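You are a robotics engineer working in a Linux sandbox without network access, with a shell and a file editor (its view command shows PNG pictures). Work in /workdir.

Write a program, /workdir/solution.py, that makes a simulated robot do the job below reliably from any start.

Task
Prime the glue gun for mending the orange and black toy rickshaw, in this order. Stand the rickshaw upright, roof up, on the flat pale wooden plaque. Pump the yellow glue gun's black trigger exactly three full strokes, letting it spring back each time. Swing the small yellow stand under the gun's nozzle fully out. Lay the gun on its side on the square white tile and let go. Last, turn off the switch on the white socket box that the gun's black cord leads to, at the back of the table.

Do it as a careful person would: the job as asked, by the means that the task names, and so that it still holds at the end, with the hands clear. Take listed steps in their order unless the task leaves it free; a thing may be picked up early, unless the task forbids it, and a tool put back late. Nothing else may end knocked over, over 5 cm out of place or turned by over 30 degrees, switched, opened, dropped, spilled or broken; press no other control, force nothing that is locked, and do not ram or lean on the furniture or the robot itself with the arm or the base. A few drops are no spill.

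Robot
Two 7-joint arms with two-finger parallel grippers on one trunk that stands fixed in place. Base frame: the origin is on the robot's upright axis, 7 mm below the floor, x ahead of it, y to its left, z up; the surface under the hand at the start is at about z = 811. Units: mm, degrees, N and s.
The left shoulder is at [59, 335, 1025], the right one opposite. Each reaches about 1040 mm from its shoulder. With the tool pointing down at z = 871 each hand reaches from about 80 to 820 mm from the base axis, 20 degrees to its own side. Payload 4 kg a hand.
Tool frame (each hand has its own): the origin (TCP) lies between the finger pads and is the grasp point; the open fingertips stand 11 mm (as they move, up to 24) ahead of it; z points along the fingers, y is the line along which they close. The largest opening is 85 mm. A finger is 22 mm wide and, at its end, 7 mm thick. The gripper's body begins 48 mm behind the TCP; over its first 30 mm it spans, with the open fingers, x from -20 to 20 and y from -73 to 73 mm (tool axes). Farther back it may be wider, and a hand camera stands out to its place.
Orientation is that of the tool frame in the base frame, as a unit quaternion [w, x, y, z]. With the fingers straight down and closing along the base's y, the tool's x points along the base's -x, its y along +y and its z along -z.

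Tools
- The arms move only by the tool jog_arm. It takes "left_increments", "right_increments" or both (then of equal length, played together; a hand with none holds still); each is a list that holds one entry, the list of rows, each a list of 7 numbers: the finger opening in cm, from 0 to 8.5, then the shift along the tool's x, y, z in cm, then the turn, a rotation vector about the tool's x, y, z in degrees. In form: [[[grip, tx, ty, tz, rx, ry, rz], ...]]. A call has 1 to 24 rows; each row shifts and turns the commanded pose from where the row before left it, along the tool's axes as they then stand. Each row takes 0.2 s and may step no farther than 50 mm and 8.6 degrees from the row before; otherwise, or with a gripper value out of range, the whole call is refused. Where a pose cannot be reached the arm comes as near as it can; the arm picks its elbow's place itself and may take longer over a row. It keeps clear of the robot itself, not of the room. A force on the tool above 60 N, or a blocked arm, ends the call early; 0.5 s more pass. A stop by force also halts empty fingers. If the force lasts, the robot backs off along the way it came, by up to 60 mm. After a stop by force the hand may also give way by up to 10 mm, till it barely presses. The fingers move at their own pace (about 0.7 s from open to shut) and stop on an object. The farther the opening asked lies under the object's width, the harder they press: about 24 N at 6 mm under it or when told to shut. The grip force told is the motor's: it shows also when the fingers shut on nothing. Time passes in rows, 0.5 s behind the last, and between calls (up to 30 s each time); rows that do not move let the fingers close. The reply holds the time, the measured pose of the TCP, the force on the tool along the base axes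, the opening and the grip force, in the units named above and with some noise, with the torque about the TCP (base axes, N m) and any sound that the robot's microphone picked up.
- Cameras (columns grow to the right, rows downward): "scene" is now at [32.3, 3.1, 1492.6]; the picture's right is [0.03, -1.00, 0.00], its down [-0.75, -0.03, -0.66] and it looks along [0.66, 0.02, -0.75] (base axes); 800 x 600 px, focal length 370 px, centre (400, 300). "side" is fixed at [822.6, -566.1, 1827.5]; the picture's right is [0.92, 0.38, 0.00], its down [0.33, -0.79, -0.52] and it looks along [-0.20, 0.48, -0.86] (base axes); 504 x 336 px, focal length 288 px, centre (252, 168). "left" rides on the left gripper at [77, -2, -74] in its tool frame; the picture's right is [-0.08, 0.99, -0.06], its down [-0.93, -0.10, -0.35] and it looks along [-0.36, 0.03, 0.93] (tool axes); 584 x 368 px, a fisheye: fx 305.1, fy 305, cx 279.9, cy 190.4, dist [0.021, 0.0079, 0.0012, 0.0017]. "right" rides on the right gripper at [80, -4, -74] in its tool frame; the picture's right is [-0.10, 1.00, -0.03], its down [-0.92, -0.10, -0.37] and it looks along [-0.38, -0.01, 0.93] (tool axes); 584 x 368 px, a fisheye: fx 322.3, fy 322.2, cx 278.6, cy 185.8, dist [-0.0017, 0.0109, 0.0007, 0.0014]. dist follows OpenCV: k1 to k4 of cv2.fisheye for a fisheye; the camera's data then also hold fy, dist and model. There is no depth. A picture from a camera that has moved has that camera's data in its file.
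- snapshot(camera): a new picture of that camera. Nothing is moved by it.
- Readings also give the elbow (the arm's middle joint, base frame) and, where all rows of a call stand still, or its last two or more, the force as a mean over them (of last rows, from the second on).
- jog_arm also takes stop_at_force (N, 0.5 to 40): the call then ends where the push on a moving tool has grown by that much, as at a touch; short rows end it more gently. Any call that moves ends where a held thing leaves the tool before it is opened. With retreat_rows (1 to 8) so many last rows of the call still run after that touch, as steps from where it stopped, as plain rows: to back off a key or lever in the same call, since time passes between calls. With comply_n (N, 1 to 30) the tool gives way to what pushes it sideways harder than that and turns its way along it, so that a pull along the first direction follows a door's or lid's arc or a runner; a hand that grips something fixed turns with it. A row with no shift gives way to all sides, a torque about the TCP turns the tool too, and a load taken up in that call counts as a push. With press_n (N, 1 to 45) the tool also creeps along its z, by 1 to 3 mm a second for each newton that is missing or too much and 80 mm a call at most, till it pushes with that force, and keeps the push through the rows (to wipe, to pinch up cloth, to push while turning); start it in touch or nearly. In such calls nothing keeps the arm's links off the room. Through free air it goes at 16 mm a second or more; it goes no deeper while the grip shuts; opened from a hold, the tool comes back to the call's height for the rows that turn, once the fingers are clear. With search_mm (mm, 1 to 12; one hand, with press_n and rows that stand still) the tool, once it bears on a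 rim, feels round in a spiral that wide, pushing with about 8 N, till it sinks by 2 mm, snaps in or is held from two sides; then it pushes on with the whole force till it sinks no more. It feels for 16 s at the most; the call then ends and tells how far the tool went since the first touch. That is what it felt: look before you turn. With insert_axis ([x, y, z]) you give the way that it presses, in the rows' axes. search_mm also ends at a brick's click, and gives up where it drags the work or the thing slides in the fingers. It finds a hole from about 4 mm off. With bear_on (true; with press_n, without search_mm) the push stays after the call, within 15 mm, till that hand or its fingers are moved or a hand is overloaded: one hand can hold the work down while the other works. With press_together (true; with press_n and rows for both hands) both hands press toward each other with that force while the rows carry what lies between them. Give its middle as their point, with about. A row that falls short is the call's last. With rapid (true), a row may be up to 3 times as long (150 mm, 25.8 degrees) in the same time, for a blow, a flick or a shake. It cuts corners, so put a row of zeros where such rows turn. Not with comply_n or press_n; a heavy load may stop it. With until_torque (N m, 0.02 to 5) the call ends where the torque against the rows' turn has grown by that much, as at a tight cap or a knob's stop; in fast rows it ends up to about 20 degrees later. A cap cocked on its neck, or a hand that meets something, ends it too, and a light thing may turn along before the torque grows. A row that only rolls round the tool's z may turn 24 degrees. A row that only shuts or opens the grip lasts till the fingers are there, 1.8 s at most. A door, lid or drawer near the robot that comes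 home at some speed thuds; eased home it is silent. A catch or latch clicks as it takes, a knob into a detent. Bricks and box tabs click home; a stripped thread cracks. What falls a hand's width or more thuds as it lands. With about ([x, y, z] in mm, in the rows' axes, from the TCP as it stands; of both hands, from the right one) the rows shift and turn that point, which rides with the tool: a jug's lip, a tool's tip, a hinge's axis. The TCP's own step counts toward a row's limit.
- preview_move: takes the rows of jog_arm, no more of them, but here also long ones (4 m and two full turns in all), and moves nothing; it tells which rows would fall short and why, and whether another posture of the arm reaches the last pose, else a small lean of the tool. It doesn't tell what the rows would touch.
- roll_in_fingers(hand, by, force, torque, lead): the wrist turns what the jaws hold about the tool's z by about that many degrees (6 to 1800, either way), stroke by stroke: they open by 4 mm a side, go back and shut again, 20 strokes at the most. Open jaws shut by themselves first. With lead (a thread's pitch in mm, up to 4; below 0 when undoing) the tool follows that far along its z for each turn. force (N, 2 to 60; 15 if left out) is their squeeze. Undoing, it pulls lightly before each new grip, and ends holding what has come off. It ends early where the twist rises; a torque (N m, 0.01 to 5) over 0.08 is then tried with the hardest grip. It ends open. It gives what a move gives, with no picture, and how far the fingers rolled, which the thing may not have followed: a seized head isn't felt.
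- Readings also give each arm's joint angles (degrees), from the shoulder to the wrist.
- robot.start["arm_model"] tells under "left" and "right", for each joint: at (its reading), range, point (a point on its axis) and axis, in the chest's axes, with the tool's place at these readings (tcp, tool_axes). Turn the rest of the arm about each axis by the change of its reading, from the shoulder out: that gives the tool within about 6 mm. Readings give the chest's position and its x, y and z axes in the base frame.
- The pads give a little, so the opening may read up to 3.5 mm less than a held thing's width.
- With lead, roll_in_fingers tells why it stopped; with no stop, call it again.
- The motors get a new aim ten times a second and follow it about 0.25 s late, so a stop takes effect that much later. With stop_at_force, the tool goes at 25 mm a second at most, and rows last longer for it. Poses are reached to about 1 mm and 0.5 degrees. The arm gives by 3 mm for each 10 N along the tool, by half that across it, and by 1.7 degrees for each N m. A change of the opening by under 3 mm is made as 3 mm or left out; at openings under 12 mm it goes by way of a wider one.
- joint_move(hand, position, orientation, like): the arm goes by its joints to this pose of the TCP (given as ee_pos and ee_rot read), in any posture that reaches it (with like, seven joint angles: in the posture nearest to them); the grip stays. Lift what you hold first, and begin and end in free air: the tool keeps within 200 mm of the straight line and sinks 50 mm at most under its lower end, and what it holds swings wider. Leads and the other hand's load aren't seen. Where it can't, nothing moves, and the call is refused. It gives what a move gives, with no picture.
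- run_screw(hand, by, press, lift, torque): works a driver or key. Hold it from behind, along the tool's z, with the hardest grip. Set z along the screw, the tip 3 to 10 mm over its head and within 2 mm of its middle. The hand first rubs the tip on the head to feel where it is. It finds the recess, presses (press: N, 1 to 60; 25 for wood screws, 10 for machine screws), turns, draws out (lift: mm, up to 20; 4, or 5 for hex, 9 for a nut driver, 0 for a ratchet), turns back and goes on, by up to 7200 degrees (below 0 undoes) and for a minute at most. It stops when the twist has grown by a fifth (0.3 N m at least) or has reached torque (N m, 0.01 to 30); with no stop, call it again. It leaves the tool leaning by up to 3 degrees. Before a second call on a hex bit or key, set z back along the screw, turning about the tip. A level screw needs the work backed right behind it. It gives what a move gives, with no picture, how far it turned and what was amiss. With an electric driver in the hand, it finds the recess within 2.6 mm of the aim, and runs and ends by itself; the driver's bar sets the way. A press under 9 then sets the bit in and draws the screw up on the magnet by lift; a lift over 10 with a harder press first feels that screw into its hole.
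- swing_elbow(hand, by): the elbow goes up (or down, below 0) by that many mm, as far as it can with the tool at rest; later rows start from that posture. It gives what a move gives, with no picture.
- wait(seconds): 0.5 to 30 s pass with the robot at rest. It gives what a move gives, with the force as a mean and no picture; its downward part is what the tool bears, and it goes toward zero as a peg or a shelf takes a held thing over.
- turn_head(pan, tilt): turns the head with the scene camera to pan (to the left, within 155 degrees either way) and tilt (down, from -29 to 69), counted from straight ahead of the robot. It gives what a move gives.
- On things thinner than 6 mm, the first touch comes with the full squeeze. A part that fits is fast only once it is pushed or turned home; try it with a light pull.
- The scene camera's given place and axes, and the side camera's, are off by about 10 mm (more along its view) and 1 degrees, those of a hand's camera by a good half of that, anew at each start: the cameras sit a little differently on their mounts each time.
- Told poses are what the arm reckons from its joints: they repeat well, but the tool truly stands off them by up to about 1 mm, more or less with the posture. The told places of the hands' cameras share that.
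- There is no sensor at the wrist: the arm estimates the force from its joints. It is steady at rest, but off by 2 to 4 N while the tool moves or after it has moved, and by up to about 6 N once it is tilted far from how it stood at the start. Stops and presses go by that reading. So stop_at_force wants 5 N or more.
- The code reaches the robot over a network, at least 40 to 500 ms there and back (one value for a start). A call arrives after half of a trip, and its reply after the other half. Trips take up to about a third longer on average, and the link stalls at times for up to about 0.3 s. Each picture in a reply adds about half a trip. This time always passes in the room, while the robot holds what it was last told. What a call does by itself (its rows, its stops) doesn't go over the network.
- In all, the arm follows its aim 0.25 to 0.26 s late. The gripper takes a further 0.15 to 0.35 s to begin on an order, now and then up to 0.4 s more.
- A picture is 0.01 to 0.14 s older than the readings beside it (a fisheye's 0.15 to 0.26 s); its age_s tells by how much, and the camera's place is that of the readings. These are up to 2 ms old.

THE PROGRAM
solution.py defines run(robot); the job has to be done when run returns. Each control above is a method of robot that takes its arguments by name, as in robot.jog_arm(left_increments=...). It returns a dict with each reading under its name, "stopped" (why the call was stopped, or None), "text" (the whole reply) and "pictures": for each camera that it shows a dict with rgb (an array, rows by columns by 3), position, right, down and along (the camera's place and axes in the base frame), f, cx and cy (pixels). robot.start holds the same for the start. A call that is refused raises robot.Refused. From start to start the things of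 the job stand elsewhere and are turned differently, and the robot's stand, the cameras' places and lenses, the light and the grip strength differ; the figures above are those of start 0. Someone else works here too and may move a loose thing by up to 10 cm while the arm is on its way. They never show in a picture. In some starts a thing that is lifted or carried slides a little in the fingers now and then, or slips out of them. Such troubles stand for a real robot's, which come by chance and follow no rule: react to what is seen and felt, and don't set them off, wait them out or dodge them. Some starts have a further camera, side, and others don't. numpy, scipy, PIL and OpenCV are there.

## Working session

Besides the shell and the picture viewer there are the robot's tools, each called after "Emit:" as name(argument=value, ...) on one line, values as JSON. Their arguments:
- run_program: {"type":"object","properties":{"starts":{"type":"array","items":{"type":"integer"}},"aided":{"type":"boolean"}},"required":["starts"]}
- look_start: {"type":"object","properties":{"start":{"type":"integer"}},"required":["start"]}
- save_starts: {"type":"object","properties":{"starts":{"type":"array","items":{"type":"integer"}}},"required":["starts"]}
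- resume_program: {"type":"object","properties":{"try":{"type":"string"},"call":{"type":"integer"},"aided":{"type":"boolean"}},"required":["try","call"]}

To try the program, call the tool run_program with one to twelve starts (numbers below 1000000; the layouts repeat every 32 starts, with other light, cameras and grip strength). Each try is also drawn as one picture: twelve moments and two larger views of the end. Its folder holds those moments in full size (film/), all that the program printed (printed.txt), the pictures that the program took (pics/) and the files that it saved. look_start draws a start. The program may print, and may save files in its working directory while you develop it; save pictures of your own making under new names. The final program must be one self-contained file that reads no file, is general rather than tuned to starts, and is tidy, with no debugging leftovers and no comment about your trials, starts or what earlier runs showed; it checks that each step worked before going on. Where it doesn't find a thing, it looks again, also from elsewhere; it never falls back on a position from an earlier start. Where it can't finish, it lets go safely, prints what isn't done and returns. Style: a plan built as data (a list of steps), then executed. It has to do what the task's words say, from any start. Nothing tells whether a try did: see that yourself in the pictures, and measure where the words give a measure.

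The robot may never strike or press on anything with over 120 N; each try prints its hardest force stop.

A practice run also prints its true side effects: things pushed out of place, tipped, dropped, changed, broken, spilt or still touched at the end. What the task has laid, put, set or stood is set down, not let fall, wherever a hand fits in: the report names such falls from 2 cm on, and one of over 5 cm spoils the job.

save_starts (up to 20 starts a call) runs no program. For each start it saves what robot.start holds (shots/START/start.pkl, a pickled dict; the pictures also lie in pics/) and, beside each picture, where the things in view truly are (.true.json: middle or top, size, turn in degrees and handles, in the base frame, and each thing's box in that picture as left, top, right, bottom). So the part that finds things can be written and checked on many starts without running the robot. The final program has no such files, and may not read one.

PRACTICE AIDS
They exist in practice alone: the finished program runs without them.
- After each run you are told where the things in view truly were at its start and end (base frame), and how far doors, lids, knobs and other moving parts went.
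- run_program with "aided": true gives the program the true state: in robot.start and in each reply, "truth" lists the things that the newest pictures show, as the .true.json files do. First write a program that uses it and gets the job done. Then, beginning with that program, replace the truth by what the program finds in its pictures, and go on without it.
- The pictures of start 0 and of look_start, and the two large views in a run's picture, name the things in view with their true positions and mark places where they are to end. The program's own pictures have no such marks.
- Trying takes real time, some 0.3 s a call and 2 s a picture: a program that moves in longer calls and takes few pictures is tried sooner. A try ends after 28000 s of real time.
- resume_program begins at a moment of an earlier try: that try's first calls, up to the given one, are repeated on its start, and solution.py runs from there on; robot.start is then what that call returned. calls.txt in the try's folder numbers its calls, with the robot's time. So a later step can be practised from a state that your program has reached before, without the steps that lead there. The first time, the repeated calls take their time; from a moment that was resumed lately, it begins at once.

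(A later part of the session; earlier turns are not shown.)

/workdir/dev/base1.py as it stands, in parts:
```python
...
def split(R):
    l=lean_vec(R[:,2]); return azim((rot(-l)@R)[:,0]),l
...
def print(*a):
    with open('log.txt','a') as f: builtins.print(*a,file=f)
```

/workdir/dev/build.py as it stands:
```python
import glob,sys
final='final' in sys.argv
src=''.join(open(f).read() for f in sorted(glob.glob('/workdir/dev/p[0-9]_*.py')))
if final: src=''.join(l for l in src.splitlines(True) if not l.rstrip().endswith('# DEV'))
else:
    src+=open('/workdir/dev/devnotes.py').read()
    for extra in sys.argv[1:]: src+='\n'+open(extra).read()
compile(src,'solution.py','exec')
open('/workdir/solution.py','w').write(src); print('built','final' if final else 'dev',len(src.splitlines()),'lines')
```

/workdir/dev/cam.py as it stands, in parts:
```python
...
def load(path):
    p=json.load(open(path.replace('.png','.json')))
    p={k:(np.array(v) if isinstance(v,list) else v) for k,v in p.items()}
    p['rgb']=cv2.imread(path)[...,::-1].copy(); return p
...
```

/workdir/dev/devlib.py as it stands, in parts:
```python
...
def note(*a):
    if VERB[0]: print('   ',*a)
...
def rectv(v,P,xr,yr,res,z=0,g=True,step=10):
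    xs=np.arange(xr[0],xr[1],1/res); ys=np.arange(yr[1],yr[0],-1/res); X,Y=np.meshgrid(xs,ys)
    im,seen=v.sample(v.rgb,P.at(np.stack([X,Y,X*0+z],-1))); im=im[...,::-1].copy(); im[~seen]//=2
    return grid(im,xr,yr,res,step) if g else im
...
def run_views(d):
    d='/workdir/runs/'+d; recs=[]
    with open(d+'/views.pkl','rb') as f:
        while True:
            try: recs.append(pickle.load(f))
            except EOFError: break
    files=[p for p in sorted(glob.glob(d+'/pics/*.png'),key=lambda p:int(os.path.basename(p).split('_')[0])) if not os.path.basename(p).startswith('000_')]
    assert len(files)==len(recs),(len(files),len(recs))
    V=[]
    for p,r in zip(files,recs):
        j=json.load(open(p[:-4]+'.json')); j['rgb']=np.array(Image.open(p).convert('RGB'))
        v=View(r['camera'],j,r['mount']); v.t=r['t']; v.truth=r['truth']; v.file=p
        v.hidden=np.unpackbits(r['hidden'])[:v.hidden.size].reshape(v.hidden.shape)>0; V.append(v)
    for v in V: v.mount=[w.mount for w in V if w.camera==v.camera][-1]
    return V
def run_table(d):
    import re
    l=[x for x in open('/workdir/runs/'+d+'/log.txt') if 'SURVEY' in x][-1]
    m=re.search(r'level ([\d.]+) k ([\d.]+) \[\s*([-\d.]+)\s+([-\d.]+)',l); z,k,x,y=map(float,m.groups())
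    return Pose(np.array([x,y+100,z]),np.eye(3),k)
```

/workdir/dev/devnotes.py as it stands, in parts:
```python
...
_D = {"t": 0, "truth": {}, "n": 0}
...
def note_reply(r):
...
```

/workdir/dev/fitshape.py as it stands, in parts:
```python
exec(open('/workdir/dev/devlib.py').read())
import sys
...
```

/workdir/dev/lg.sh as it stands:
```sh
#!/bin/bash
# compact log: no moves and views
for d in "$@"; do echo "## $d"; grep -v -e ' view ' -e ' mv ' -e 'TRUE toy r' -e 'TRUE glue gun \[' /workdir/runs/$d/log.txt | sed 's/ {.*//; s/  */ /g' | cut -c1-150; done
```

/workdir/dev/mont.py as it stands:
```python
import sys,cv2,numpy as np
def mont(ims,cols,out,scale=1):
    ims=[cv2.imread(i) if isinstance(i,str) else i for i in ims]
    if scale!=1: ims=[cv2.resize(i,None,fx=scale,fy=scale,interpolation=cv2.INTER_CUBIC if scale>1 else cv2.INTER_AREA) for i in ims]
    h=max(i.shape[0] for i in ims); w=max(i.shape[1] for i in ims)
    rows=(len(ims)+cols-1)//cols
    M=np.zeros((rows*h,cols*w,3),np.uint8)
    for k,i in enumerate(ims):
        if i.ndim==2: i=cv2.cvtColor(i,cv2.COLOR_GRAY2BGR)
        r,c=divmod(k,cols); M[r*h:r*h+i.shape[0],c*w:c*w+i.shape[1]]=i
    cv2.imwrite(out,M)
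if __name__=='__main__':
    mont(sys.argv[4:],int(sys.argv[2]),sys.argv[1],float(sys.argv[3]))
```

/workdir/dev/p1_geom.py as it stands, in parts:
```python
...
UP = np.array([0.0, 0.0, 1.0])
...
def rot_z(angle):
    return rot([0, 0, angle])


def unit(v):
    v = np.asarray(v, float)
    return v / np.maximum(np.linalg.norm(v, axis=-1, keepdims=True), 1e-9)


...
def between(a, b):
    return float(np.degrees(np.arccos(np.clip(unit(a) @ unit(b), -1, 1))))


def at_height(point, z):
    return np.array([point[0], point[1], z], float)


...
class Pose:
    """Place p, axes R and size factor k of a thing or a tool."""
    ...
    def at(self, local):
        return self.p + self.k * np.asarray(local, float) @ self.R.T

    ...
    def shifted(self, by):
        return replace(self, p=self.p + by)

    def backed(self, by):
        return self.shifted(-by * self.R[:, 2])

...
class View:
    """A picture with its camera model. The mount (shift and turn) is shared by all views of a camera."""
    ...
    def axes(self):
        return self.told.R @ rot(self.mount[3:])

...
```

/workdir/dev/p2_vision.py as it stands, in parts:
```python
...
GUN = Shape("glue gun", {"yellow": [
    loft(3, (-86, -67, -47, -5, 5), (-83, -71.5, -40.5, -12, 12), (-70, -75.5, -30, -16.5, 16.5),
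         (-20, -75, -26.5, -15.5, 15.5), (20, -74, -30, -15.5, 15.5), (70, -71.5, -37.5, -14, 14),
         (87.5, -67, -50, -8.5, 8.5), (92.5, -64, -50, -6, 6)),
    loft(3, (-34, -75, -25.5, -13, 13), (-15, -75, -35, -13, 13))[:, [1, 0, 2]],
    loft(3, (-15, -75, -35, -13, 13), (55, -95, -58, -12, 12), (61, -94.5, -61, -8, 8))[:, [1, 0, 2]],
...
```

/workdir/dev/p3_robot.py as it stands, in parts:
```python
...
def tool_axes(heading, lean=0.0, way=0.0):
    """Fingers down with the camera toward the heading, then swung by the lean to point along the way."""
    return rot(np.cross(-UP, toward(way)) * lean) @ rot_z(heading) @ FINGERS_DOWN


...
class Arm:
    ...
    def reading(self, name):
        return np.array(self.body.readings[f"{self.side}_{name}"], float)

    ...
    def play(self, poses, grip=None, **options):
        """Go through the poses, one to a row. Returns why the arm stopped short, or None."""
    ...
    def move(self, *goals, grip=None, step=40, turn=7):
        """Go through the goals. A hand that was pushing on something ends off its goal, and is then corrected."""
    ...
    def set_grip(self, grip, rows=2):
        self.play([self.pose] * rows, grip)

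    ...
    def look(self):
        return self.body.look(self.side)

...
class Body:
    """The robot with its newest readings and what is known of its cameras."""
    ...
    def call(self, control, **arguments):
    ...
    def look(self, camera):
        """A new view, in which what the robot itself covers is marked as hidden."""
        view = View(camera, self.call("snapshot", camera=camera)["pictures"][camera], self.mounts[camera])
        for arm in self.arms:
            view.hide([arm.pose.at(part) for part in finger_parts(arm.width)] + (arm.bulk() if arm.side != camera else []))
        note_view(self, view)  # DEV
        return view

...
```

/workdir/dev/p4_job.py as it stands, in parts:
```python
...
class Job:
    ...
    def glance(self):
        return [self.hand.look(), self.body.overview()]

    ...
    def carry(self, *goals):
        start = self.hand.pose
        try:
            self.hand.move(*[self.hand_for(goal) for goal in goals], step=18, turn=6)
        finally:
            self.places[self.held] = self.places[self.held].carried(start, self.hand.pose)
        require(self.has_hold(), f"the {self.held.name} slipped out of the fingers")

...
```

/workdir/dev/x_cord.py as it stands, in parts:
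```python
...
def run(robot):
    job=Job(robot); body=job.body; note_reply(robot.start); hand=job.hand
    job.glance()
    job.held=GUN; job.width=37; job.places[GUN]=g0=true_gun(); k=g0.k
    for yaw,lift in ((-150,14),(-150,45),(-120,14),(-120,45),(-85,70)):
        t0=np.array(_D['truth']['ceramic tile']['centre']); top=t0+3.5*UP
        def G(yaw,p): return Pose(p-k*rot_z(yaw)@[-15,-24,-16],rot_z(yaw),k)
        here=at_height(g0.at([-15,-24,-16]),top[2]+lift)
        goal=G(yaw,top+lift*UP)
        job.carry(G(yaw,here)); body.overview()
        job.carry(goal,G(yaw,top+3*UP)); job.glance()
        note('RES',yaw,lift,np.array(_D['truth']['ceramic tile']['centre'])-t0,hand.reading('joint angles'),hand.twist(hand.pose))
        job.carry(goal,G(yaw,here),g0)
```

```bash
cd /workdir; grep -e RES runs/016_start3/log.txt | sed 's/  */ /g; s/\.0,/,/g; s/\.0]/]/g; s/RES//'
```

```text
 93.4  start -0.0 w 85.0 0.1 gun [615, 16, 809] 3.0 7 s [701, -32] 0.0
 97.0  v1 sq 14.7 w 61.6 53.6 gun [623, 16, 809] 3.0 6 s [712, -34] -2.3
 100.0  rel -0.0 w 85.0 0.2 gun [616, 17, 808] 2.0 6 s [714, -34] 2.4
 102.9  v1 sq 13.5 w 62.0 45.3 gun [622, 17, 810] 2.0 5 s [717, -34] -1.1
 105.9  rel 14.7 w 85.0 0.1 gun [623, 17, 810] 2.0 5 s [719, -34] 0.9
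 109.3  v1 sq 14.7 w 60.8 43.5 gun [623, 17, 810] 2.0 5 s [719, -34] -1.9
 112.3  rel 14.7 w 85.0 0.1 gun [623, 17, 810] 2.0 5 s [719, -34] -0.3
 116.2  v2 lift 1.8 w 73.3 8.6 gun [615, 21, 815] 3.0 8 s [742, -39] -1.7
 119.8  sq 14.7 w 60.1 47.0 gun [623, 20, 811] 2.0 4 s [743, -38] -1.0
 122.8  low -0.0 w 72.9 4.4 gun [618, 19, 806] 2.0 4 s [744, -38] 8.5
 125.2  open -0.0 w 84.6 0.0 gun [618, 19, 806] 2.0 4 s [744, -38] 0.9
 129.6  v2 lift 2.8 w 72.2 9.2 gun [616, 21, 810] 3.0 4 s [744, -38] -3.1
 132.7  sq 14.7 w 60.1 47.8 gun [623, 20, 807] 2.0 4 s [744, -38] -2.0
 136.6  low 2.3 w 72.5 10.2 gun [617, 19, 806] 2.0 4 s [744, -39] 0.7
 138.0  open -0.0 w 84.6 0.1 gun [615, 20, 805] 2.0 4 s [744, -39] -1.4
 141.1  v2 lift -0.0 w 72.5 0.0 gun [616, 20, 806] 3.0 4 s [744, -39] -1.7
 144.5  sq -0.0 w 25.7 0.1 gun [644, 5, 800] -7.0 2 s [770, 3] 1.6
 147.2  low -0.0 w 72.9 0.6 gun [644, 5, 800] -7.0 2 s [770, 3] 1.3
 148.4  open -0.0 w 84.6 0.2 gun [644, 5, 800] -7.0 2 s [770, 3] -1.1
```

```bash
cd /workdir; sed -n 4,40p runs/016_start3/log.txt | grep -v RES | sed 's/  */ /g; s/ q \[[^]]*\]//' | cut -c1-200; dev/lg.sh 013_start3 | sed -n '/pump/,/swing/p' | grep FOLLOW;  python3 dev/mont.py /tmp/m.png 3 0.8 $(ls runs/016_start3/pics/*left.png | tail -7 | head -6)
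```

```text
 97.0 TRUE glue gun trigger 14.7
 97.0 TRUE glue gun [623.0, 16.0, 809.0] 3.0 6
 97.0 heard: click
 97.0 mv l [574. 0. 817.] h -86 l 10 err 1.2 0.4 F [-1. 0.2 -2.3] w 61.6 53.6 
 100.0 TRUE glue gun trigger -0.0
 100.0 TRUE glue gun [616.0, 17.0, 808.0] 2.0 6
 100.0 mv l [575. -0. 811.] h -87 l 10 err 0.8 0.6 F [-1. -0.2 2.4] w 85.0 0.2 
 100.0 view 1 left
 101.2 mv l [575. -0. 810.] h -86 l 10 err 0.5 0.3 F [-1.1 -0.8 1.5] w 85.0 0.1 
 102.9 TRUE glue gun trigger 13.5
 102.9 TRUE glue gun [622.0, 17.0, 810.0] 2.0 5
 102.9 heard: click
 102.9 mv l [574. -0. 818.] h -87 l 10 err 0.8 0.1 F [-0.8 -1.1 -1.1] w 62.0 45.3 
 104.5 TRUE glue gun trigger 14.7
 105.9 mv l [576. 0. 811.] h -87 l 10 err 0.7 0.4 F [0.6 0.5 0.9] w 85.0 0.1 
 105.9 view 2 left
 107.1 mv l [575. -0. 811.] h -87 l 10 err 0.8 0.2 F [ 0.5 0.7 -0.3] w 85.0 0.1 
 109.3 heard: click
 109.3 mv l [574. -0. 817.] h -86 l 10 err 1.4 0.2 F [ 0.3 -1.9 -1.9] w 60.8 43.5 
 112.3 mv l [576. 0. 811.] h -86 l 10 err 0.8 0.2 F [ 0. -0.9 -0.3] w 85.0 0.1 
 112.3 view 3 left
 113.5 mv l [575. -0. 811.] h -87 l 10 err 0.4 0.7 F [ 0. -0.1 -1.7] w 85.0 0.0 
 115.2 TRUE glue gun trigger -0.0
 115.2 TRUE glue gun [615.0, 20.0, 806.0] 3.0 4
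 115.2 mv l [575. 0. 813.] h -87 l 10 err 1.1 0.4 F [-0.6 -0.6 -1.7] w 75.3 0.1 
 116.2 TRUE glue gun trigger 1.8
 116.2 TRUE glue gun [615.0, 21.0, 815.0] 3.0 8
 116.2 mv l [574. 0. 823.] h -87 l 10 err 0.7 0.4 F [-0.6 0.3 -1.7] w 73.3 8.6 
 118.1 TRUE glue gun trigger 12.3
 118.1 TRUE glue gun [621.0, 20.0, 811.0] 2.0 4
 87.8 FOLLOW glue gun 0.96 [614.4 14.9 811.1] yaw 3.1 tilt 7.5 ERR [-0.6 -1.1 2.1] 0.1 1.1 k 1.000
 89.9 FOLLOW glue gun 0.96 [614.2 15.2 811.3] yaw 3.0 tilt 7.3 ERR [-0.8 -0.8 2.3] -0.0 1.6 k 1.000
 101.6 FOLLOW glue gun 0.91 [609.7 15.9 807.4] yaw 1.8 tilt 6.6 ERR [-1.3 -0.1 -0.6] -0.2 1.5 k 1.000
 109.5 FOLLOW glue gun 0.97 [606. 19.4 805.9] yaw 1.4 tilt 5.8 ERR [-1. -0.6 -0.1] -0.6 1.5 k 1.000
 120.2 FOLLOW glue gun 0.94 [605.6 24.2 801.6] yaw 0.4 tilt 3.8 ERR [-0.4 0.2 -1.4] 0.4 1.9 k 1.000
```

View /tmp/m.png

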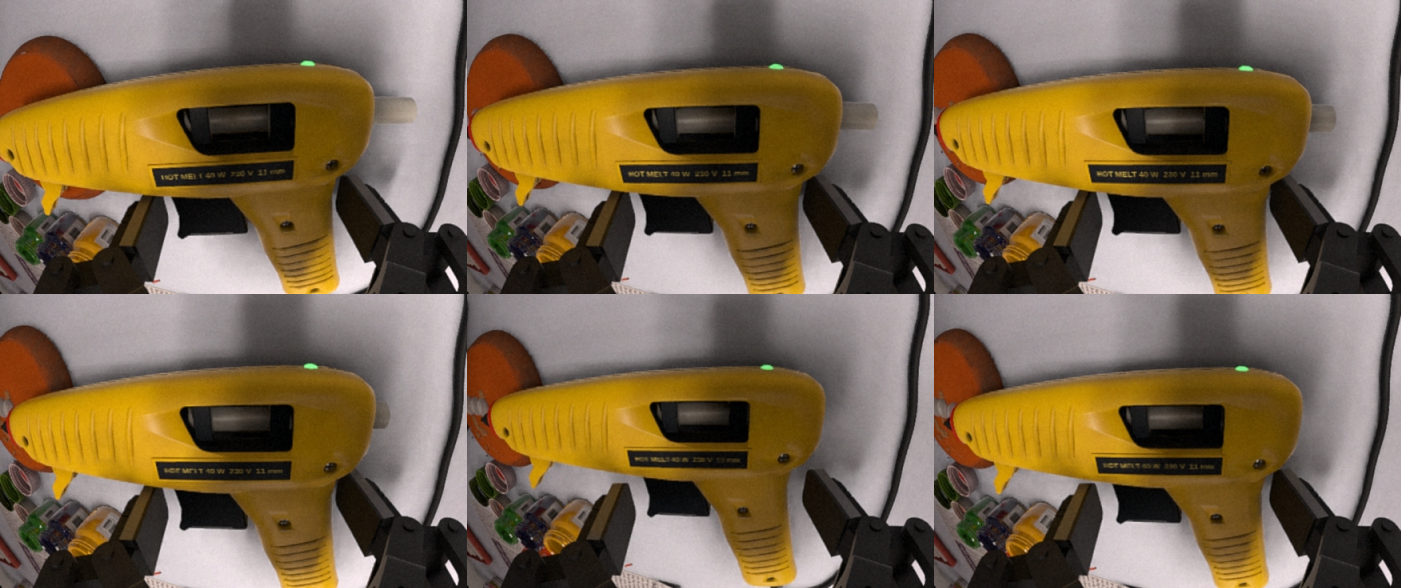

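```bash
cd /workdir; cat > dev/saucer.py <<'E'
exec(open('/workdir/dev/devlib.py').read())
A=[];B=[]
for d in sys.argv[1:]:
    V=run_views(d); S=[v for v in V if v.camera=='scene']; T=run_table(d)
    l=[x for x in open('/workdir/runs/'+d+'/log.txt') if 'SURVEY' in x][-1]; yaw=float(l.split('yaw')[1].split()[0])
    g=Pose(T.p+[0,-100,0],rot_z(yaw),T.k); P=Pose(g.at([83,-52,10]),rot_z(yaw-90))
    last=[v for v in S if between(v.axes[:,2],S[0].axes[:,2])<1][-1]
    for L,v in((A,S[0]),(B,last)):
        im=rectv(v,P,(-100,100),(-90,130),1,g=False); cv2.circle(im,(100,130),int(48*T.k),(0,255,0),1); cv2.putText(im,d,(2,215),0,0.45,(0,0,255),1); L.append(im)
mont(A+B,len(A),'/tmp/m.png')
E
python3 dev/saucer.py 009_start0 009_start2 013_start3 013_start4 013_start5 013_start6 013_start7; python3 - <<'E'
import json,glob
for s in (0,3):
  for f in glob.glob(f'/workdir/shots/{s}/pics/*.true.json'):
    T=json.load(open(f)); T=T if isinstance(T,list) else T.get('things',T)
    for t in T:
        if 'saucer' in t['name']: print(s,{k:v for k,v in t.items() if k!='box'})
E
```

```text
3 {'name': 'clay saucer', 'centre': [701.0, -32.0, 793.0], 'size': [108.0, 108.0, 14.0], 'yaw': -94.0, 'tilt': 0, 'foot_top_z': [786.0, 800.0]}
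3 {'name': 'clay saucer', 'centre': [701.0, -32.0, 793.0], 'size': [108.0, 108.0, 14.0], 'yaw': -94.0, 'tilt': 0, 'foot_top_z': [786.0, 800.0]}
3 {'name': 'clay saucer', 'centre': [701.0, -32.0, 793.0], 'size': [108.0, 108.0, 14.0], 'yaw': -94.0, 'tilt': 0, 'foot_top_z': [786.0, 800.0]}
3 {'name': 'clay saucer', 'centre': [701.0, -32.0, 793.0], 'size': [108.0, 108.0, 14.0], 'yaw': -94.0, 'tilt': 0, 'foot_top_z': [786.0, 800.0]}
```

View /tmp/m.png

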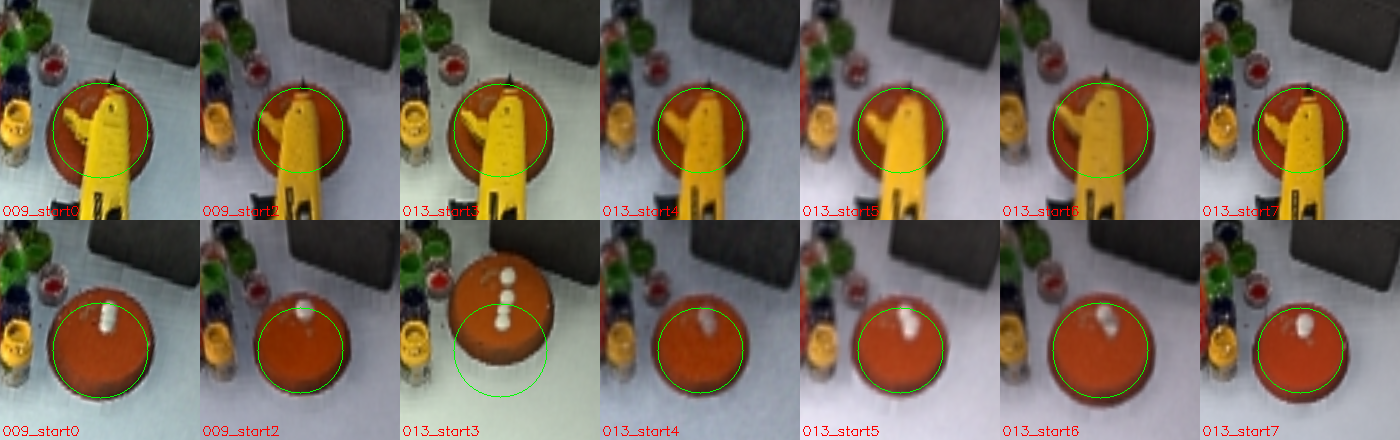

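```bash
cd /workdir; cat > dev/x_trig.py <<'E'
def true_gun():
    T=_D['truth']; g=T['glue gun']; ex=unit(-np.array(T['glue gun trigger']['axis'])); ez=np.array(T['glue gun stand']['axis']); ez=unit(ez-ex*(ex@ez))
    return Pose(np.array(g['centre']),np.c_[ex,np.cross(ez,ex),ez],g['size'][0]/223)
def run(robot):
    body=Body(robot); note_reply(robot.start); hand=body.left; body.headroom=900
    def rec(tag):
        body.right.look()
        T=_D['truth']; g=T['glue gun']
        note('RES',tag,T['glue gun trigger']['now'],'w',hand.width,float(hand.reading('grip_force')),'gun',g['centre'],g['yaw'],g['tilt'],'s',T.get('clay saucer',{}).get('centre')[:2],hand.reading('ft_force')[2])
    gun=true_gun(); k=gun.k; y=-14; back=5
    body.right.move(Pose(np.array([560,-260,930.]),tool_axes(70,85,70)),Pose(np.array([590,-190,885.]),tool_axes(70,85,70)))
    rec('start')
    opening=min(85,76.5*k+9); pressed=61.5*k; span=76.5*k
    rest=Pose(gun.at([-39,y,0]),gun.R@tool_axes(-90)).backed(back)
    for mode in range(3):
        hand.move(rest,grip=opening)
        pinch=rest.shifted(3*rest.R[:,1]).backed(3)
        hand.play([pinch]*2,grip=span-8); rec('pinch')
        hand.play([pinch.backed(6),pinch.backed(11)]); rec('  lift')
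        hand.set_grip(pressed-35); body.call('wait',seconds=1.0); rec('  sq')
        hand.set_grip(span-8); rec('  ease')
        hand.play([pinch.backed(6),pinch.backed(2)]); rec('  low')
        hand.set_grip(opening); rec('  open')
E
python3 dev/build.py dev/x_trig.py
```

```text
built dev 1307 lines
```

Emit:
resume_program(try="013_start3", call=47, aided=true)

```text
start 3: the program ran to its end; ended at 137 s after 44 calls; force stops 0; side effects: the hand isn't clear of gun trigger; picture: runs/017_start3/film.png
truly, at the start (base frame, mm): toy rickshaw middle [498.0, 342.0, 818.0], turned -108.0 degrees; wooden plaque middle [334.0, 516.0, 792.0], turned -6.0 degrees; glue gun trigger middle [598.0, 0.0, 808.0], slid to -0.0 (shut 0.0, open 15.0); glue gun stand middle [680.0, -8.0, 817.0], turned to 0.0 degrees (shut 0.0, open 80.0); glue gun middle [615.0, 16.0, 809.0], turned 3.0 degrees; ceramic tile middle [269.0, -93.0, 790.0], turned -84.0 degrees; socket switch middle [878.0, -488.0, 839.0], turned to 10.0 degrees (shut -10.0, open 10.0); rear axle middle [538.0, -200.0, 799.0], turned to 0.0 degrees (shut 0.0, open 360.0); toy truck middle [544.0, -237.0, 812.0], turned -82.0 degrees; front axle middle [548.0, -270.0, 799.0], turned to 0.0 degrees (shut 0.0, open 360.0); glue gun cord middle [561.0, -282.0, 793.0]; clay pot middle [559.0, -383.0, 822.0], turned -94.0 degrees; clay saucer middle [701.0, -32.0, 793.0], turned -94.0 degrees; yellow paint jar middle [682.0, 53.0, 806.0], turned -154.0 degrees; red paint jar middle [692.0, 85.0, 806.0], turned -122.0 degrees; blue paint jar middle [716.0, 56.0, 806.0], turned -164.0 degrees
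truly, at the end (base frame, mm): toy rickshaw middle [332.0, 515.0, 830.0], turned 174.0 degrees; wooden plaque middle [334.0, 516.0, 792.0], turned -6.0 degrees; glue gun trigger middle [595.0, 3.0, 807.0], slid to -0.0 (shut 0.0, open 15.0); glue gun stand middle [678.0, -6.0, 815.0], turned to 0.0 degrees (shut 0.0, open 80.0); glue gun middle [613.0, 19.0, 808.0], turned 3.0 degrees; ceramic tile middle [269.0, -93.0, 790.0], turned -84.0 degrees; socket switch middle [878.0, -488.0, 839.0], turned to 10.0 degrees (shut -10.0, open 10.0); rear axle middle [538.0, -200.0, 799.0], turned to 0.0 degrees (shut 0.0, open 360.0); toy truck middle [544.0, -237.0, 812.0], turned -82.0 degrees; yellow paint jar middle [682.0, 53.0, 806.0], turned -154.0 degrees; front axle middle [548.0, -270.0, 799.0], turned to 0.0 degrees (shut 0.0, open 360.0); glue gun cord middle [561.0, -281.0, 793.0]; clay saucer middle [712.0, -32.0, 793.0], turned -94.0 degrees; red paint jar middle [692.0, 85.0, 806.0], turned -122.0 degrees; blue paint jar middle [716.0, 56.0, 806.0], turned -164.0 degrees; orange paint jar middle [727.0, 88.0, 806.0], turned -129.0 degrees
truly, parts that move: glue gun trigger slides from 0 (shut) to 15 (open) mm: -0 at the start, -0 to 14.7 on the way, -0 at the end; glue gun stand turns from 0 (shut) to 80 (open) degrees: 0 at the start, 0 to 0 on the way, 0 at the end; socket switch turns from -10 (shut) to 10 (open) degrees: 10 at the start, 10 to 10 on the way, 10 at the end; rear axle turns from 0 (shut) to 360 (open) degrees: 0 at the start, 0 to 0 on the way, 0 at the end; front axle turns from 0 (shut) to 360 (open) degrees: 0 at the start, 0 to 0 on the way, 0 at the end
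```

```bash
cd /workdir; grep -e RES runs/017_start3/log.txt | sed 's/  */ /g; s/\.0,/,/g; s/\.0]/]/g; s/RES//'; python3 - <<'E'
exec(open('/workdir/dev/devlib.py').read())
fs=sorted(glob.glob('runs/017_start3/pics/*right.png'))[-19:]
mont([cv2.imread(f)[110:300,130:450] for f in fs[:7]+fs[9:10]],4,'/tmp/m.png',1.2)
E
```

```text
 98.7  start -0.0 w 85.0 0.1 gun [615, 16, 809] 3.0 7 s [701, -32] -0.3
 101.4  pinch 3.7 w 72.5 20.5 gun [616, 16, 809] 3.0 7 s [703, -32] 4.2
 102.6  lift 3.9 w 72.5 18.7 gun [614, 15, 818] 3.0 7 s [704, -32] -2.8
 105.9  sq 14.7 w 61.6 53.4 gun [620, 16, 815] 3.0 7 s [704, -32] -0.6
 107.7  ease 4.5 w 71.8 19.5 gun [615, 16, 817] 3.0 9 s [704, -32] 1.0
 108.9  low 4.5 w 71.8 19.7 gun [617, 15, 811] 3.0 7 s [704, -32] 0.6
 110.6  open -0.0 w 85.0 0.0 gun [615, 16, 809] 2.0 6 s [704, -32] 1.1
 112.8  pinch 3.4 w 72.5 21.0 gun [616, 16, 809] 2.0 6 s [707, -32] 3.0
 114.0  lift 3.6 w 72.2 18.6 gun [614, 15, 819] 2.0 6 s [707, -32] -3.1
 117.2  sq 14.7 w 61.2 48.5 gun [620, 15, 816] 2.0 6 s [707, -32] -1.4
 119.5  ease 3.6 w 72.2 19.1 gun [614, 15, 819] 2.0 6 s [707, -32] 1.1
 120.8  low 3.6 w 72.2 18.8 gun [615, 15, 810] 2.0 6 s [707, -32] 1.2
 123.2  open -0.0 w 85.0 0.0 gun [614, 17, 808] 2.0 6 s [708, -32] 1.4
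 125.9  pinch 3.2 w 72.2 15.9 gun [615, 17, 808] 2.0 6 s [711, -32] 2.4
 127.1  lift 3.6 w 71.8 18.4 gun [614, 18, 817] 2.0 6 s [711, -32] -2.6
 130.7  sq 14.7 w 60.5 53.0 gun [620, 18, 815] 2.0 6 s [711, -32] -2.9
 132.8  ease 3.1 w 72.2 16.0 gun [614, 18, 817] 2.0 6 s [711, -32] 0.0
 134.8  low 3.1 w 72.2 16.1 gun [615, 18, 810] 2.0 6 s [711, -32] -0.6
 136.5  open -0.0 w 85.0 0.0 gun [613, 19, 808] 3.0 6 s [712, -32] -1.1
```

View /tmp/m.png

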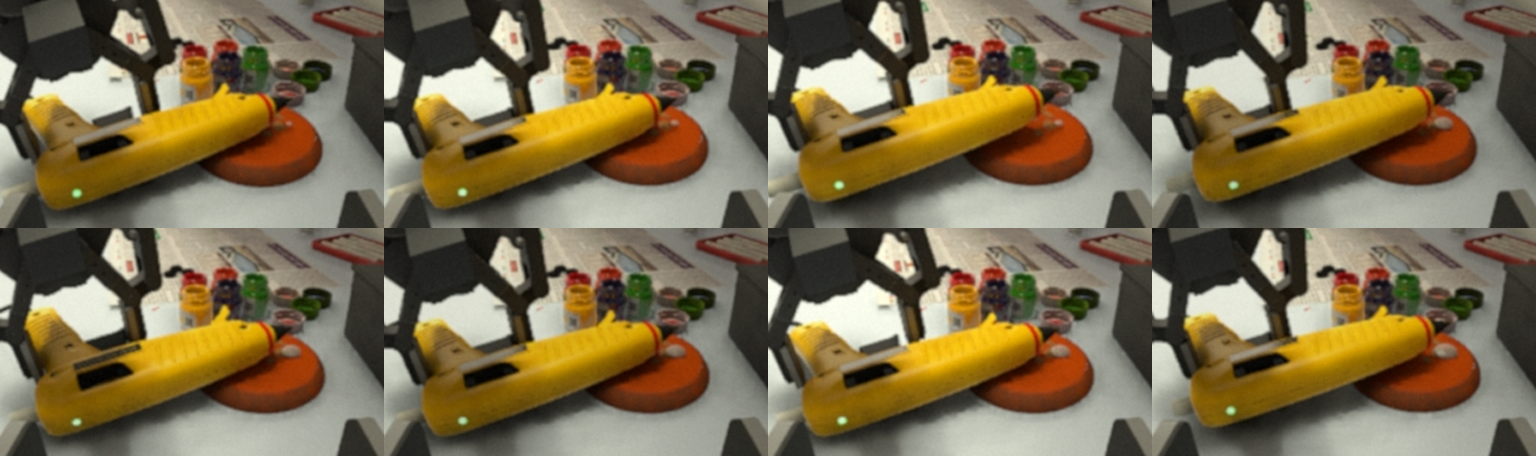

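```bash
cd /workdir; sed -i 's/hand=job.hand$/hand=job.hand; hand.grip=21.6/' dev/x_cord.py; sed -i 's/job.carry(G(yaw,here)); body.overview()/job.carry(G(yaw,here)); body.right.look()/; s/job.carry(goal,G(yaw,top+3\*UP)); job.glance()/job.carry(goal,G(yaw,top+3*UP)); body.right.look()/; s/^    job.glance()/    body.right.move(Pose(np.array([520,-330,1000.]),tool_axes(120,55,120))); body.right.look()/' dev/x_cord.py; python3 dev/build.py dev/x_cord.py
```

```text
built dev 1300 lines
```

Emit:
resume_program(try="013_start3", call=83, aided=true)

```text
start 3: the program ran to its end; ended at 267 s after 39 calls; force stops 0; side effects: jar yellow was pushed out of place; tile was pushed out of place; glue gun is still touched; picture: runs/018_start3/film.png
truly, at the start (base frame, mm): toy rickshaw middle [498.0, 342.0, 818.0], turned -108.0 degrees; wooden plaque middle [334.0, 516.0, 792.0], turned -6.0 degrees; glue gun trigger middle [598.0, 0.0, 808.0], slid to -0.0 (shut 0.0, open 15.0); glue gun stand middle [680.0, -8.0, 817.0], turned to 0.0 degrees (shut 0.0, open 80.0); glue gun middle [615.0, 16.0, 809.0], turned 3.0 degrees; ceramic tile middle [269.0, -93.0, 790.0], turned -84.0 degrees; socket switch middle [878.0, -488.0, 839.0], turned to 10.0 degrees (shut -10.0, open 10.0); rear axle middle [538.0, -200.0, 799.0], turned to 0.0 degrees (shut 0.0, open 360.0); toy truck middle [544.0, -237.0, 812.0], turned -82.0 degrees; front axle middle [548.0, -270.0, 799.0], turned to 0.0 degrees (shut 0.0, open 360.0); glue gun cord middle [561.0, -282.0, 793.0]; clay pot middle [559.0, -383.0, 822.0], turned -94.0 degrees; clay saucer middle [701.0, -32.0, 793.0], turned -94.0 degrees; yellow paint jar middle [682.0, 53.0, 806.0], turned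 -154.0 degrees; red paint jar middle [692.0, 85.0, 806.0], turned -122.0 degrees; blue paint jar middle [716.0, 56.0, 806.0], turned -164.0 degrees
truly, at the end (base frame, mm): toy rickshaw middle [332.0, 515.0, 830.0], turned 174.0 degrees; wooden plaque middle [334.0, 516.0, 792.0], turned -6.0 degrees; glue gun trigger middle [490.0, -15.0, 821.0], slid to -0.0 (shut 0.0, open 15.0); glue gun stand middle [480.0, -84.0, 816.0], turned to 80.0 degrees (shut 0.0, open 80.0); glue gun middle [507.0, -31.0, 818.0], turned -84.0 degrees; ceramic tile middle [173.0, -103.0, 790.0], turned -122.0 degrees; socket switch middle [878.0, -488.0, 839.0], turned to 10.0 degrees (shut -10.0, open 10.0); clay pot middle [559.0, -383.0, 822.0], turned -94.0 degrees; red paint jar middle [697.0, 103.0, 806.0], turned -131.0 degrees; blue paint jar middle [716.0, 56.0, 806.0], turned -164.0 degrees; front axle middle [607.0, -321.0, 799.0], turned to 137.4 degrees (shut 0.0, open 360.0); toy truck middle [620.0, -290.0, 812.0], turned -112.0 degrees; orange paint jar middle [727.0, 88.0, 806.0], turned -129.0 degrees; glue gun cord middle [552.0, -202.0, 795.0]; rear axle middle [634.0, -256.0, 799.0], turned to 78.3 degrees (shut 0.0, open 360.0); green paint jar middle [748.0, 61.0, 806.0], turned -156.0 degrees
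truly, parts that move: glue gun trigger slides from 0 (shut) to 15 (open) mm: -0 at the start, -0 to -0 on the way, -0 at the end; glue gun stand turns from 0 (shut) to 80 (open) degrees: 0 at the start, 0 to 80 on the way, 80 at the end; socket switch turns from -10 (shut) to 10 (open) degrees: 10 at the start, 10 to 10 on the way, 10 at the end; rear axle turns from 0 (shut) to 360 (open) degrees: 0 at the start, 0 to 78.3 on the way, 78.3 at the end; front axle turns from 0 (shut) to 360 (open) degrees: 0 at the start, 0 to 137.4 on the way, 137.4 at the end
```

```bash
cd /workdir; grep RES runs/018_start3/log.txt | sed 's/  */ /g'; python3 - <<'E'
exec(open('/workdir/dev/devlib.py').read())
fs=sorted(glob.glob('runs/018_start3/pics/*right.png'))[-10:]
ims=[]
for p in fs:
    j=json.load(open(p[:-4]+'.json')); j['rgb']=np.array(Image.open(p).convert('RGB')); v=View('right',j,np.zeros(6))
    ims.append(rectv(v,Pose(np.array([269,-93,790.]),rot_z(-90)),(-300,200),(-120,440),0.6,z=3,g=False))
mont(ims[0::2]+ims[1::2],5,'/tmp/m.png')
E
```

```text
 178.7 RES -150 14 [0. 0. 0.] [ -86.2 -66.5 -98.4 90.7 -66.8 82.8 -141.8] -166.37
 209.7 RES -150 45 [0. 0. 0.] [ -86.3 -67. -97.3 90.6 -67.5 84.3 -141.3] -166.32
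 232.3 RES -120 14 [-96. -11. 0.] [-114.5 -37.8 -161.5 98.4 -17. 46.2 156. ] -137.62
 246.0 RES -120 45 [-1. 0. 0.] [-100.3 -34.8 -157.8 105.5 -19.5 43. 148.2] -126.57
 260.3 RES -85 70 [0. 0. 0.] [ -92.5 -33.3 -150.1 111.5 -25.1 40.9 117.2] -89.67
```

View /tmp/m.png

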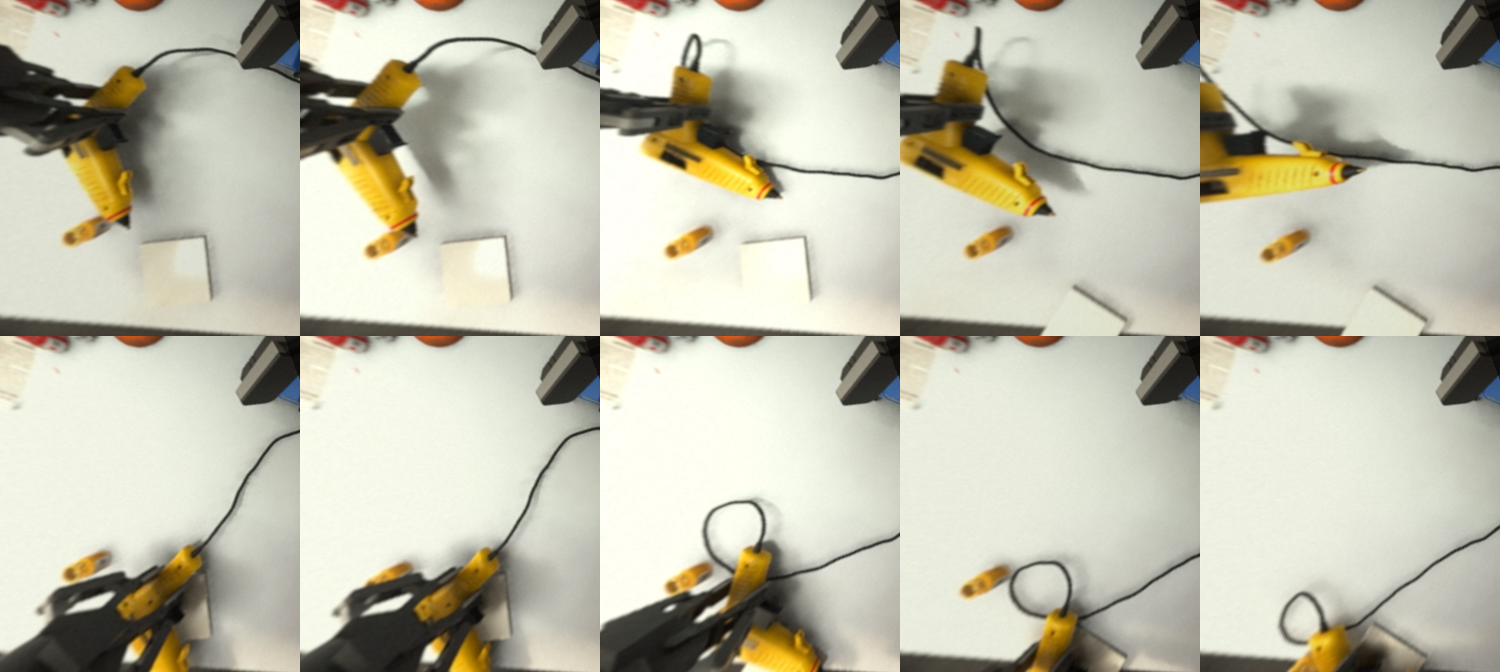

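```bash
cd /workdir; cat > dev/x_cord.py <<'E'
def true_gun():
    T=_D['truth']; g=T['glue gun']; ex=unit(-np.array(T['glue gun trigger']['axis'])); ez=np.array(T['glue gun stand']['axis']); ez=unit(ez-ex*(ex@ez))
    return Pose(np.array(g['centre']),np.c_[ex,np.cross(ez,ex),ez],g['size'][0]/223)
def run(robot):
    job=Job(robot); body=job.body; note_reply(robot.start); hand=job.hand; hand.grip=21.6
    body.right.move(Pose(np.array([420,-270,930.]),tool_axes(125,60,125))); body.right.look()
    job.held=GUN; job.width=37; job.places[GUN]=g0=true_gun(); k=g0.k
    yaw,lift=-85,65
    t0=np.array(_D['truth']['ceramic tile']['centre']); top=t0+3.5*UP
    def G(yaw,p): return Pose(p-k*rot_z(yaw)@[-15,-24,-16],rot_z(yaw),k)
    here=at_height(g0.at([-15,-24,-16]),top[2]+lift)
    job.carry(G(yaw,here))
    for h in (lift,40,20,3):
        job.carry(G(yaw,top+h*UP)); job.glance(); body.right.look()
        note('RES',yaw,h,np.array(_D['truth']['ceramic tile']['centre'])-t0,_D['truth']['glue gun']['foot_top_z'],_D['truth']['glue gun']['tilt'])
E
python3 dev/build.py dev/x_cord.py
```

```text
built dev 1299 lines
```

Emit:
resume_program(try="013_start3", call=83, aided=true)

```text
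start 3: the program ran to its end; ended at 176 s after 21 calls; force stops 0; side effects: glue gun is still touched; picture: runs/019_start3/film.png
truly, at the start (base frame, mm): toy rickshaw middle [498.0, 342.0, 818.0], turned -108.0 degrees; wooden plaque middle [334.0, 516.0, 792.0], turned -6.0 degrees; glue gun trigger middle [598.0, 0.0, 808.0], slid to -0.0 (shut 0.0, open 15.0); glue gun stand middle [680.0, -8.0, 817.0], turned to 0.0 degrees (shut 0.0, open 80.0); glue gun middle [615.0, 16.0, 809.0], turned 3.0 degrees; ceramic tile middle [269.0, -93.0, 790.0], turned -84.0 degrees; socket switch middle [878.0, -488.0, 839.0], turned to 10.0 degrees (shut -10.0, open 10.0); rear axle middle [538.0, -200.0, 799.0], turned to 0.0 degrees (shut 0.0, open 360.0); toy truck middle [544.0, -237.0, 812.0], turned -82.0 degrees; front axle middle [548.0, -270.0, 799.0], turned to 0.0 degrees (shut 0.0, open 360.0); glue gun cord middle [561.0, -282.0, 793.0]; clay pot middle [559.0, -383.0, 822.0], turned -94.0 degrees; clay saucer middle [701.0, -32.0, 793.0], turned -94.0 degrees; yellow paint jar middle [682.0, 53.0, 806.0], turned -154.0 degrees; red paint jar middle [692.0, 85.0, 806.0], turned -122.0 degrees; blue paint jar middle [716.0, 56.0, 806.0], turned -164.0 degrees
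truly, at the end (base frame, mm): toy rickshaw middle [332.0, 515.0, 830.0], turned 174.0 degrees; wooden plaque middle [334.0, 516.0, 792.0], turned -6.0 degrees; glue gun trigger middle [278.0, -89.0, 812.0], slid to -0.0 (shut 0.0, open 15.0); glue gun stand middle [266.0, -159.0, 808.0], turned to 80.0 degrees (shut 0.0, open 80.0); glue gun middle [294.0, -106.0, 811.0], turned -85.0 degrees; ceramic tile middle [269.0, -95.0, 790.0], turned -83.0 degrees; socket switch middle [878.0, -488.0, 839.0], turned to 10.0 degrees (shut -10.0, open 10.0); glue gun cord middle [471.0, -284.0, 798.0]; toy truck middle [544.0, -237.0, 812.0], turned -82.0 degrees; front axle middle [548.0, -270.0, 799.0], turned to 0.0 degrees (shut 0.0, open 360.0); rear axle middle [538.0, -200.0, 799.0], turned to 0.0 degrees (shut 0.0, open 360.0); clay pot middle [559.0, -383.0, 822.0], turned -94.0 degrees; yellow paint jar middle [682.0, 53.0, 806.0], turned -154.0 degrees; red paint jar middle [692.0, 85.0, 806.0], turned -122.0 degrees; clay saucer middle [746.0, -29.0, 793.0], turned -98.0 degrees; blue paint jar middle [716.0, 56.0, 806.0], turned -164.0 degrees
truly, parts that move: glue gun trigger slides from 0 (shut) to 15 (open) mm: -0 at the start, -0 to -0 on the way, -0 at the end; glue gun stand turns from 0 (shut) to 80 (open) degrees: 0 at the start, 0 to 80 on the way, 80 at the end; socket switch turns from -10 (shut) to 10 (open) degrees: 10 at the start, 10 to 10 on the way, 10 at the end; rear axle turns from 0 (shut) to 360 (open) degrees: 0 at the start, 0 to 0 on the way, 0 at the end; front axle turns from 0 (shut) to 360 (open) degrees: 0 at the start, 0 to 0 on the way, 0 at the end
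```

```bash
cd /workdir; grep RES runs/019_start3/log.txt | sed 's/  */ /g'; python3 - <<'E'
exec(open('/workdir/dev/devlib.py').read())
ims=[]
for cam in('right','left','scene'):
  for p in sorted(glob.glob(f'runs/019_start3/pics/*{cam}.png'))[-4:]:
    j=json.load(open(p[:-4]+'.json')); j['rgb']=np.array(Image.open(p).convert('RGB')); v=View(cam,j,np.zeros(6))
    ims.append(rectv(v,Pose(np.array([269,-93,790.]),rot_z(-90)),(-190,160),(-100,180),0.9,z=3,g=False))
mont(ims,4,'/tmp/m.png')
E
```

```text
 170.4 RES -85 65 [0. 0. 0.] [844.0, 898.0] 4
 172.0 RES -85 40 [0. 0. 0.] [819.0, 872.0] 4
 173.8 RES -85 20 [0. 0. 0.] [798.0, 853.0] 5
 175.5 RES -85 3 [ 0. -2. 0.] [788.0, 835.0] 3
```

View /tmp/m.png

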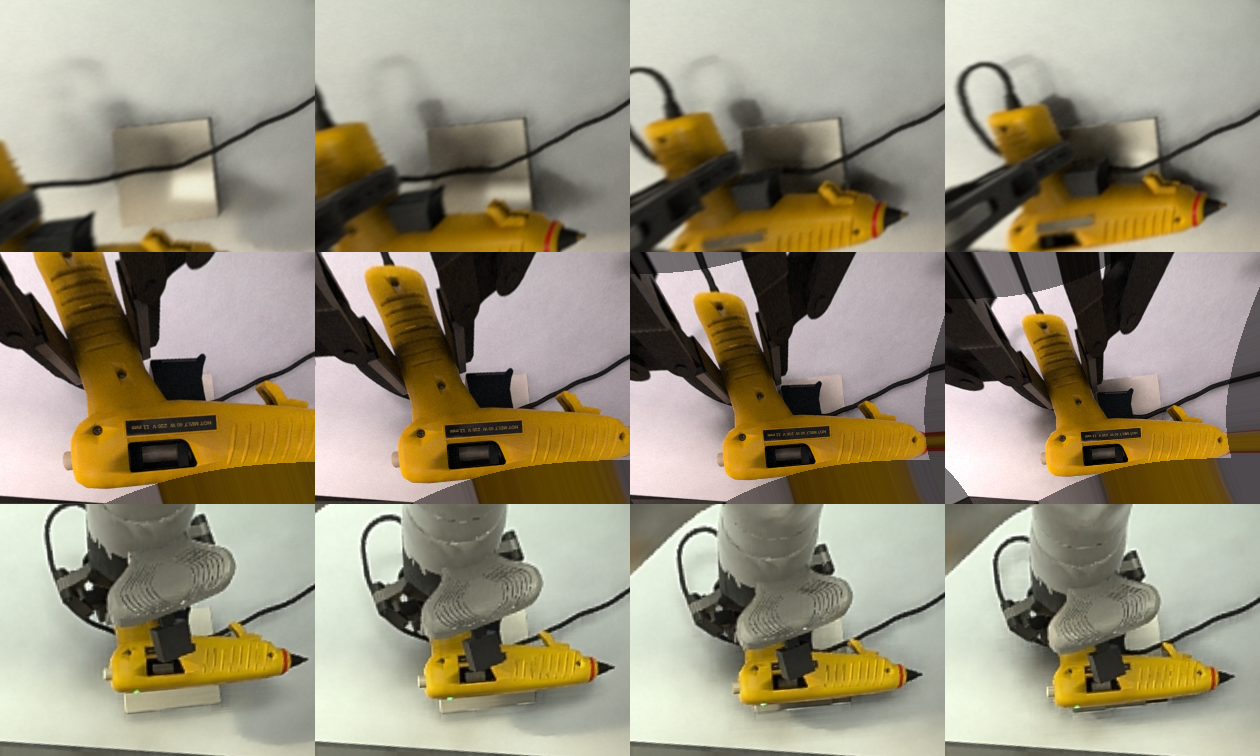

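```bash
cd /workdir; python3 - <<'E'
s=open('dev/x_cord.py').read()
s=s[:s.index("    job.carry(G(yaw,here))")].replace("yaw,lift=-85,65","yaw,lift=-85,16")+'''    job.carry(G(yaw,here))
    for f,yaw,h in ((0.6,-100,lift),(0.8,-110,lift),(1,-110,lift),(1,-110,3)):
        job.carry(G(yaw,at_height(here+f*(top-here),top[2]+h))); job.glance(); body.right.look()
        note('RES',yaw,h,np.array(_D['truth']['ceramic tile']['centre'])-t0,_D['truth']['glue gun']['foot_top_z'],_D['truth']['glue gun']['tilt'],hand.reading('joint angles'))
'''
open('dev/x_cord.py','w').write(s)
E
python3 dev/build.py dev/x_cord.py
```

```text
built dev 1299 lines
```

Emit:
resume_program(try="013_start3", call=83, aided=true)

```text
start 3: the program ran to its end; ended at 175 s after 21 calls; force stops 0; side effects: glue gun is still touched; picture: runs/020_start3/film.png
truly, at the start (base frame, mm): toy rickshaw middle [498.0, 342.0, 818.0], turned -108.0 degrees; wooden plaque middle [334.0, 516.0, 792.0], turned -6.0 degrees; glue gun trigger middle [598.0, 0.0, 808.0], slid to -0.0 (shut 0.0, open 15.0); glue gun stand middle [680.0, -8.0, 817.0], turned to 0.0 degrees (shut 0.0, open 80.0); glue gun middle [615.0, 16.0, 809.0], turned 3.0 degrees; ceramic tile middle [269.0, -93.0, 790.0], turned -84.0 degrees; socket switch middle [878.0, -488.0, 839.0], turned to 10.0 degrees (shut -10.0, open 10.0); rear axle middle [538.0, -200.0, 799.0], turned to 0.0 degrees (shut 0.0, open 360.0); toy truck middle [544.0, -237.0, 812.0], turned -82.0 degrees; front axle middle [548.0, -270.0, 799.0], turned to 0.0 degrees (shut 0.0, open 360.0); glue gun cord middle [561.0, -282.0, 793.0]; clay pot middle [559.0, -383.0, 822.0], turned -94.0 degrees; clay saucer middle [701.0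, -32.0, 793.0], turned -94.0 degrees; yellow paint jar middle [682.0, 53.0, 806.0], turned -154.0 degrees; red paint jar middle [692.0, 85.0, 806.0], turned -122.0 degrees; blue paint jar middle [716.0, 56.0, 806.0], turned -164.0 degrees
truly, at the end (base frame, mm): toy rickshaw middle [332.0, 515.0, 830.0], turned 174.0 degrees; wooden plaque middle [334.0, 516.0, 792.0], turned -6.0 degrees; glue gun trigger middle [279.0, -93.0, 812.0], slid to -0.0 (shut 0.0, open 15.0); glue gun stand middle [239.0, -151.0, 812.0], turned to 80.0 degrees (shut 0.0, open 80.0); glue gun middle [287.0, -115.0, 812.0], turned -110.0 degrees; ceramic tile middle [260.0, -97.0, 790.0], turned -87.0 degrees; socket switch middle [878.0, -488.0, 839.0], turned to 10.0 degrees (shut -10.0, open 10.0); glue gun cord middle [490.0, -285.0, 796.0]; toy truck middle [544.0, -237.0, 812.0], turned -82.0 degrees; front axle middle [548.0, -270.0, 799.0], turned to 0.0 degrees (shut 0.0, open 360.0); rear axle middle [538.0, -200.0, 799.0], turned to 0.0 degrees (shut 0.0, open 360.0); clay pot middle [559.0, -383.0, 822.0], turned -94.0 degrees; yellow paint jar middle [682.0, 53.0, 806.0], turned -154.0 degrees; red paint jar middle [692.0, 85.0, 806.0], turned -122.0 degrees; blue paint jar middle [716.0, 56.0, 806.0], turned -164.0 degrees; clay saucer middle [746.0, -29.0, 793.0], turned -98.0 degrees
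truly, parts that move: glue gun trigger slides from 0 (shut) to 15 (open) mm: -0 at the start, -0 to -0 on the way, -0 at the end; glue gun stand turns from 0 (shut) to 80 (open) degrees: 0 at the start, 0 to 80 on the way, 80 at the end; socket switch turns from -10 (shut) to 10 (open) degrees: 10 at the start, 10 to 10 on the way, 10 at the end; rear axle turns from 0 (shut) to 360 (open) degrees: 0 at the start, 0 to 0 on the way, 0 at the end; front axle turns from 0 (shut) to 360 (open) degrees: 0 at the start, 0 to 0 on the way, 0 at the end
```

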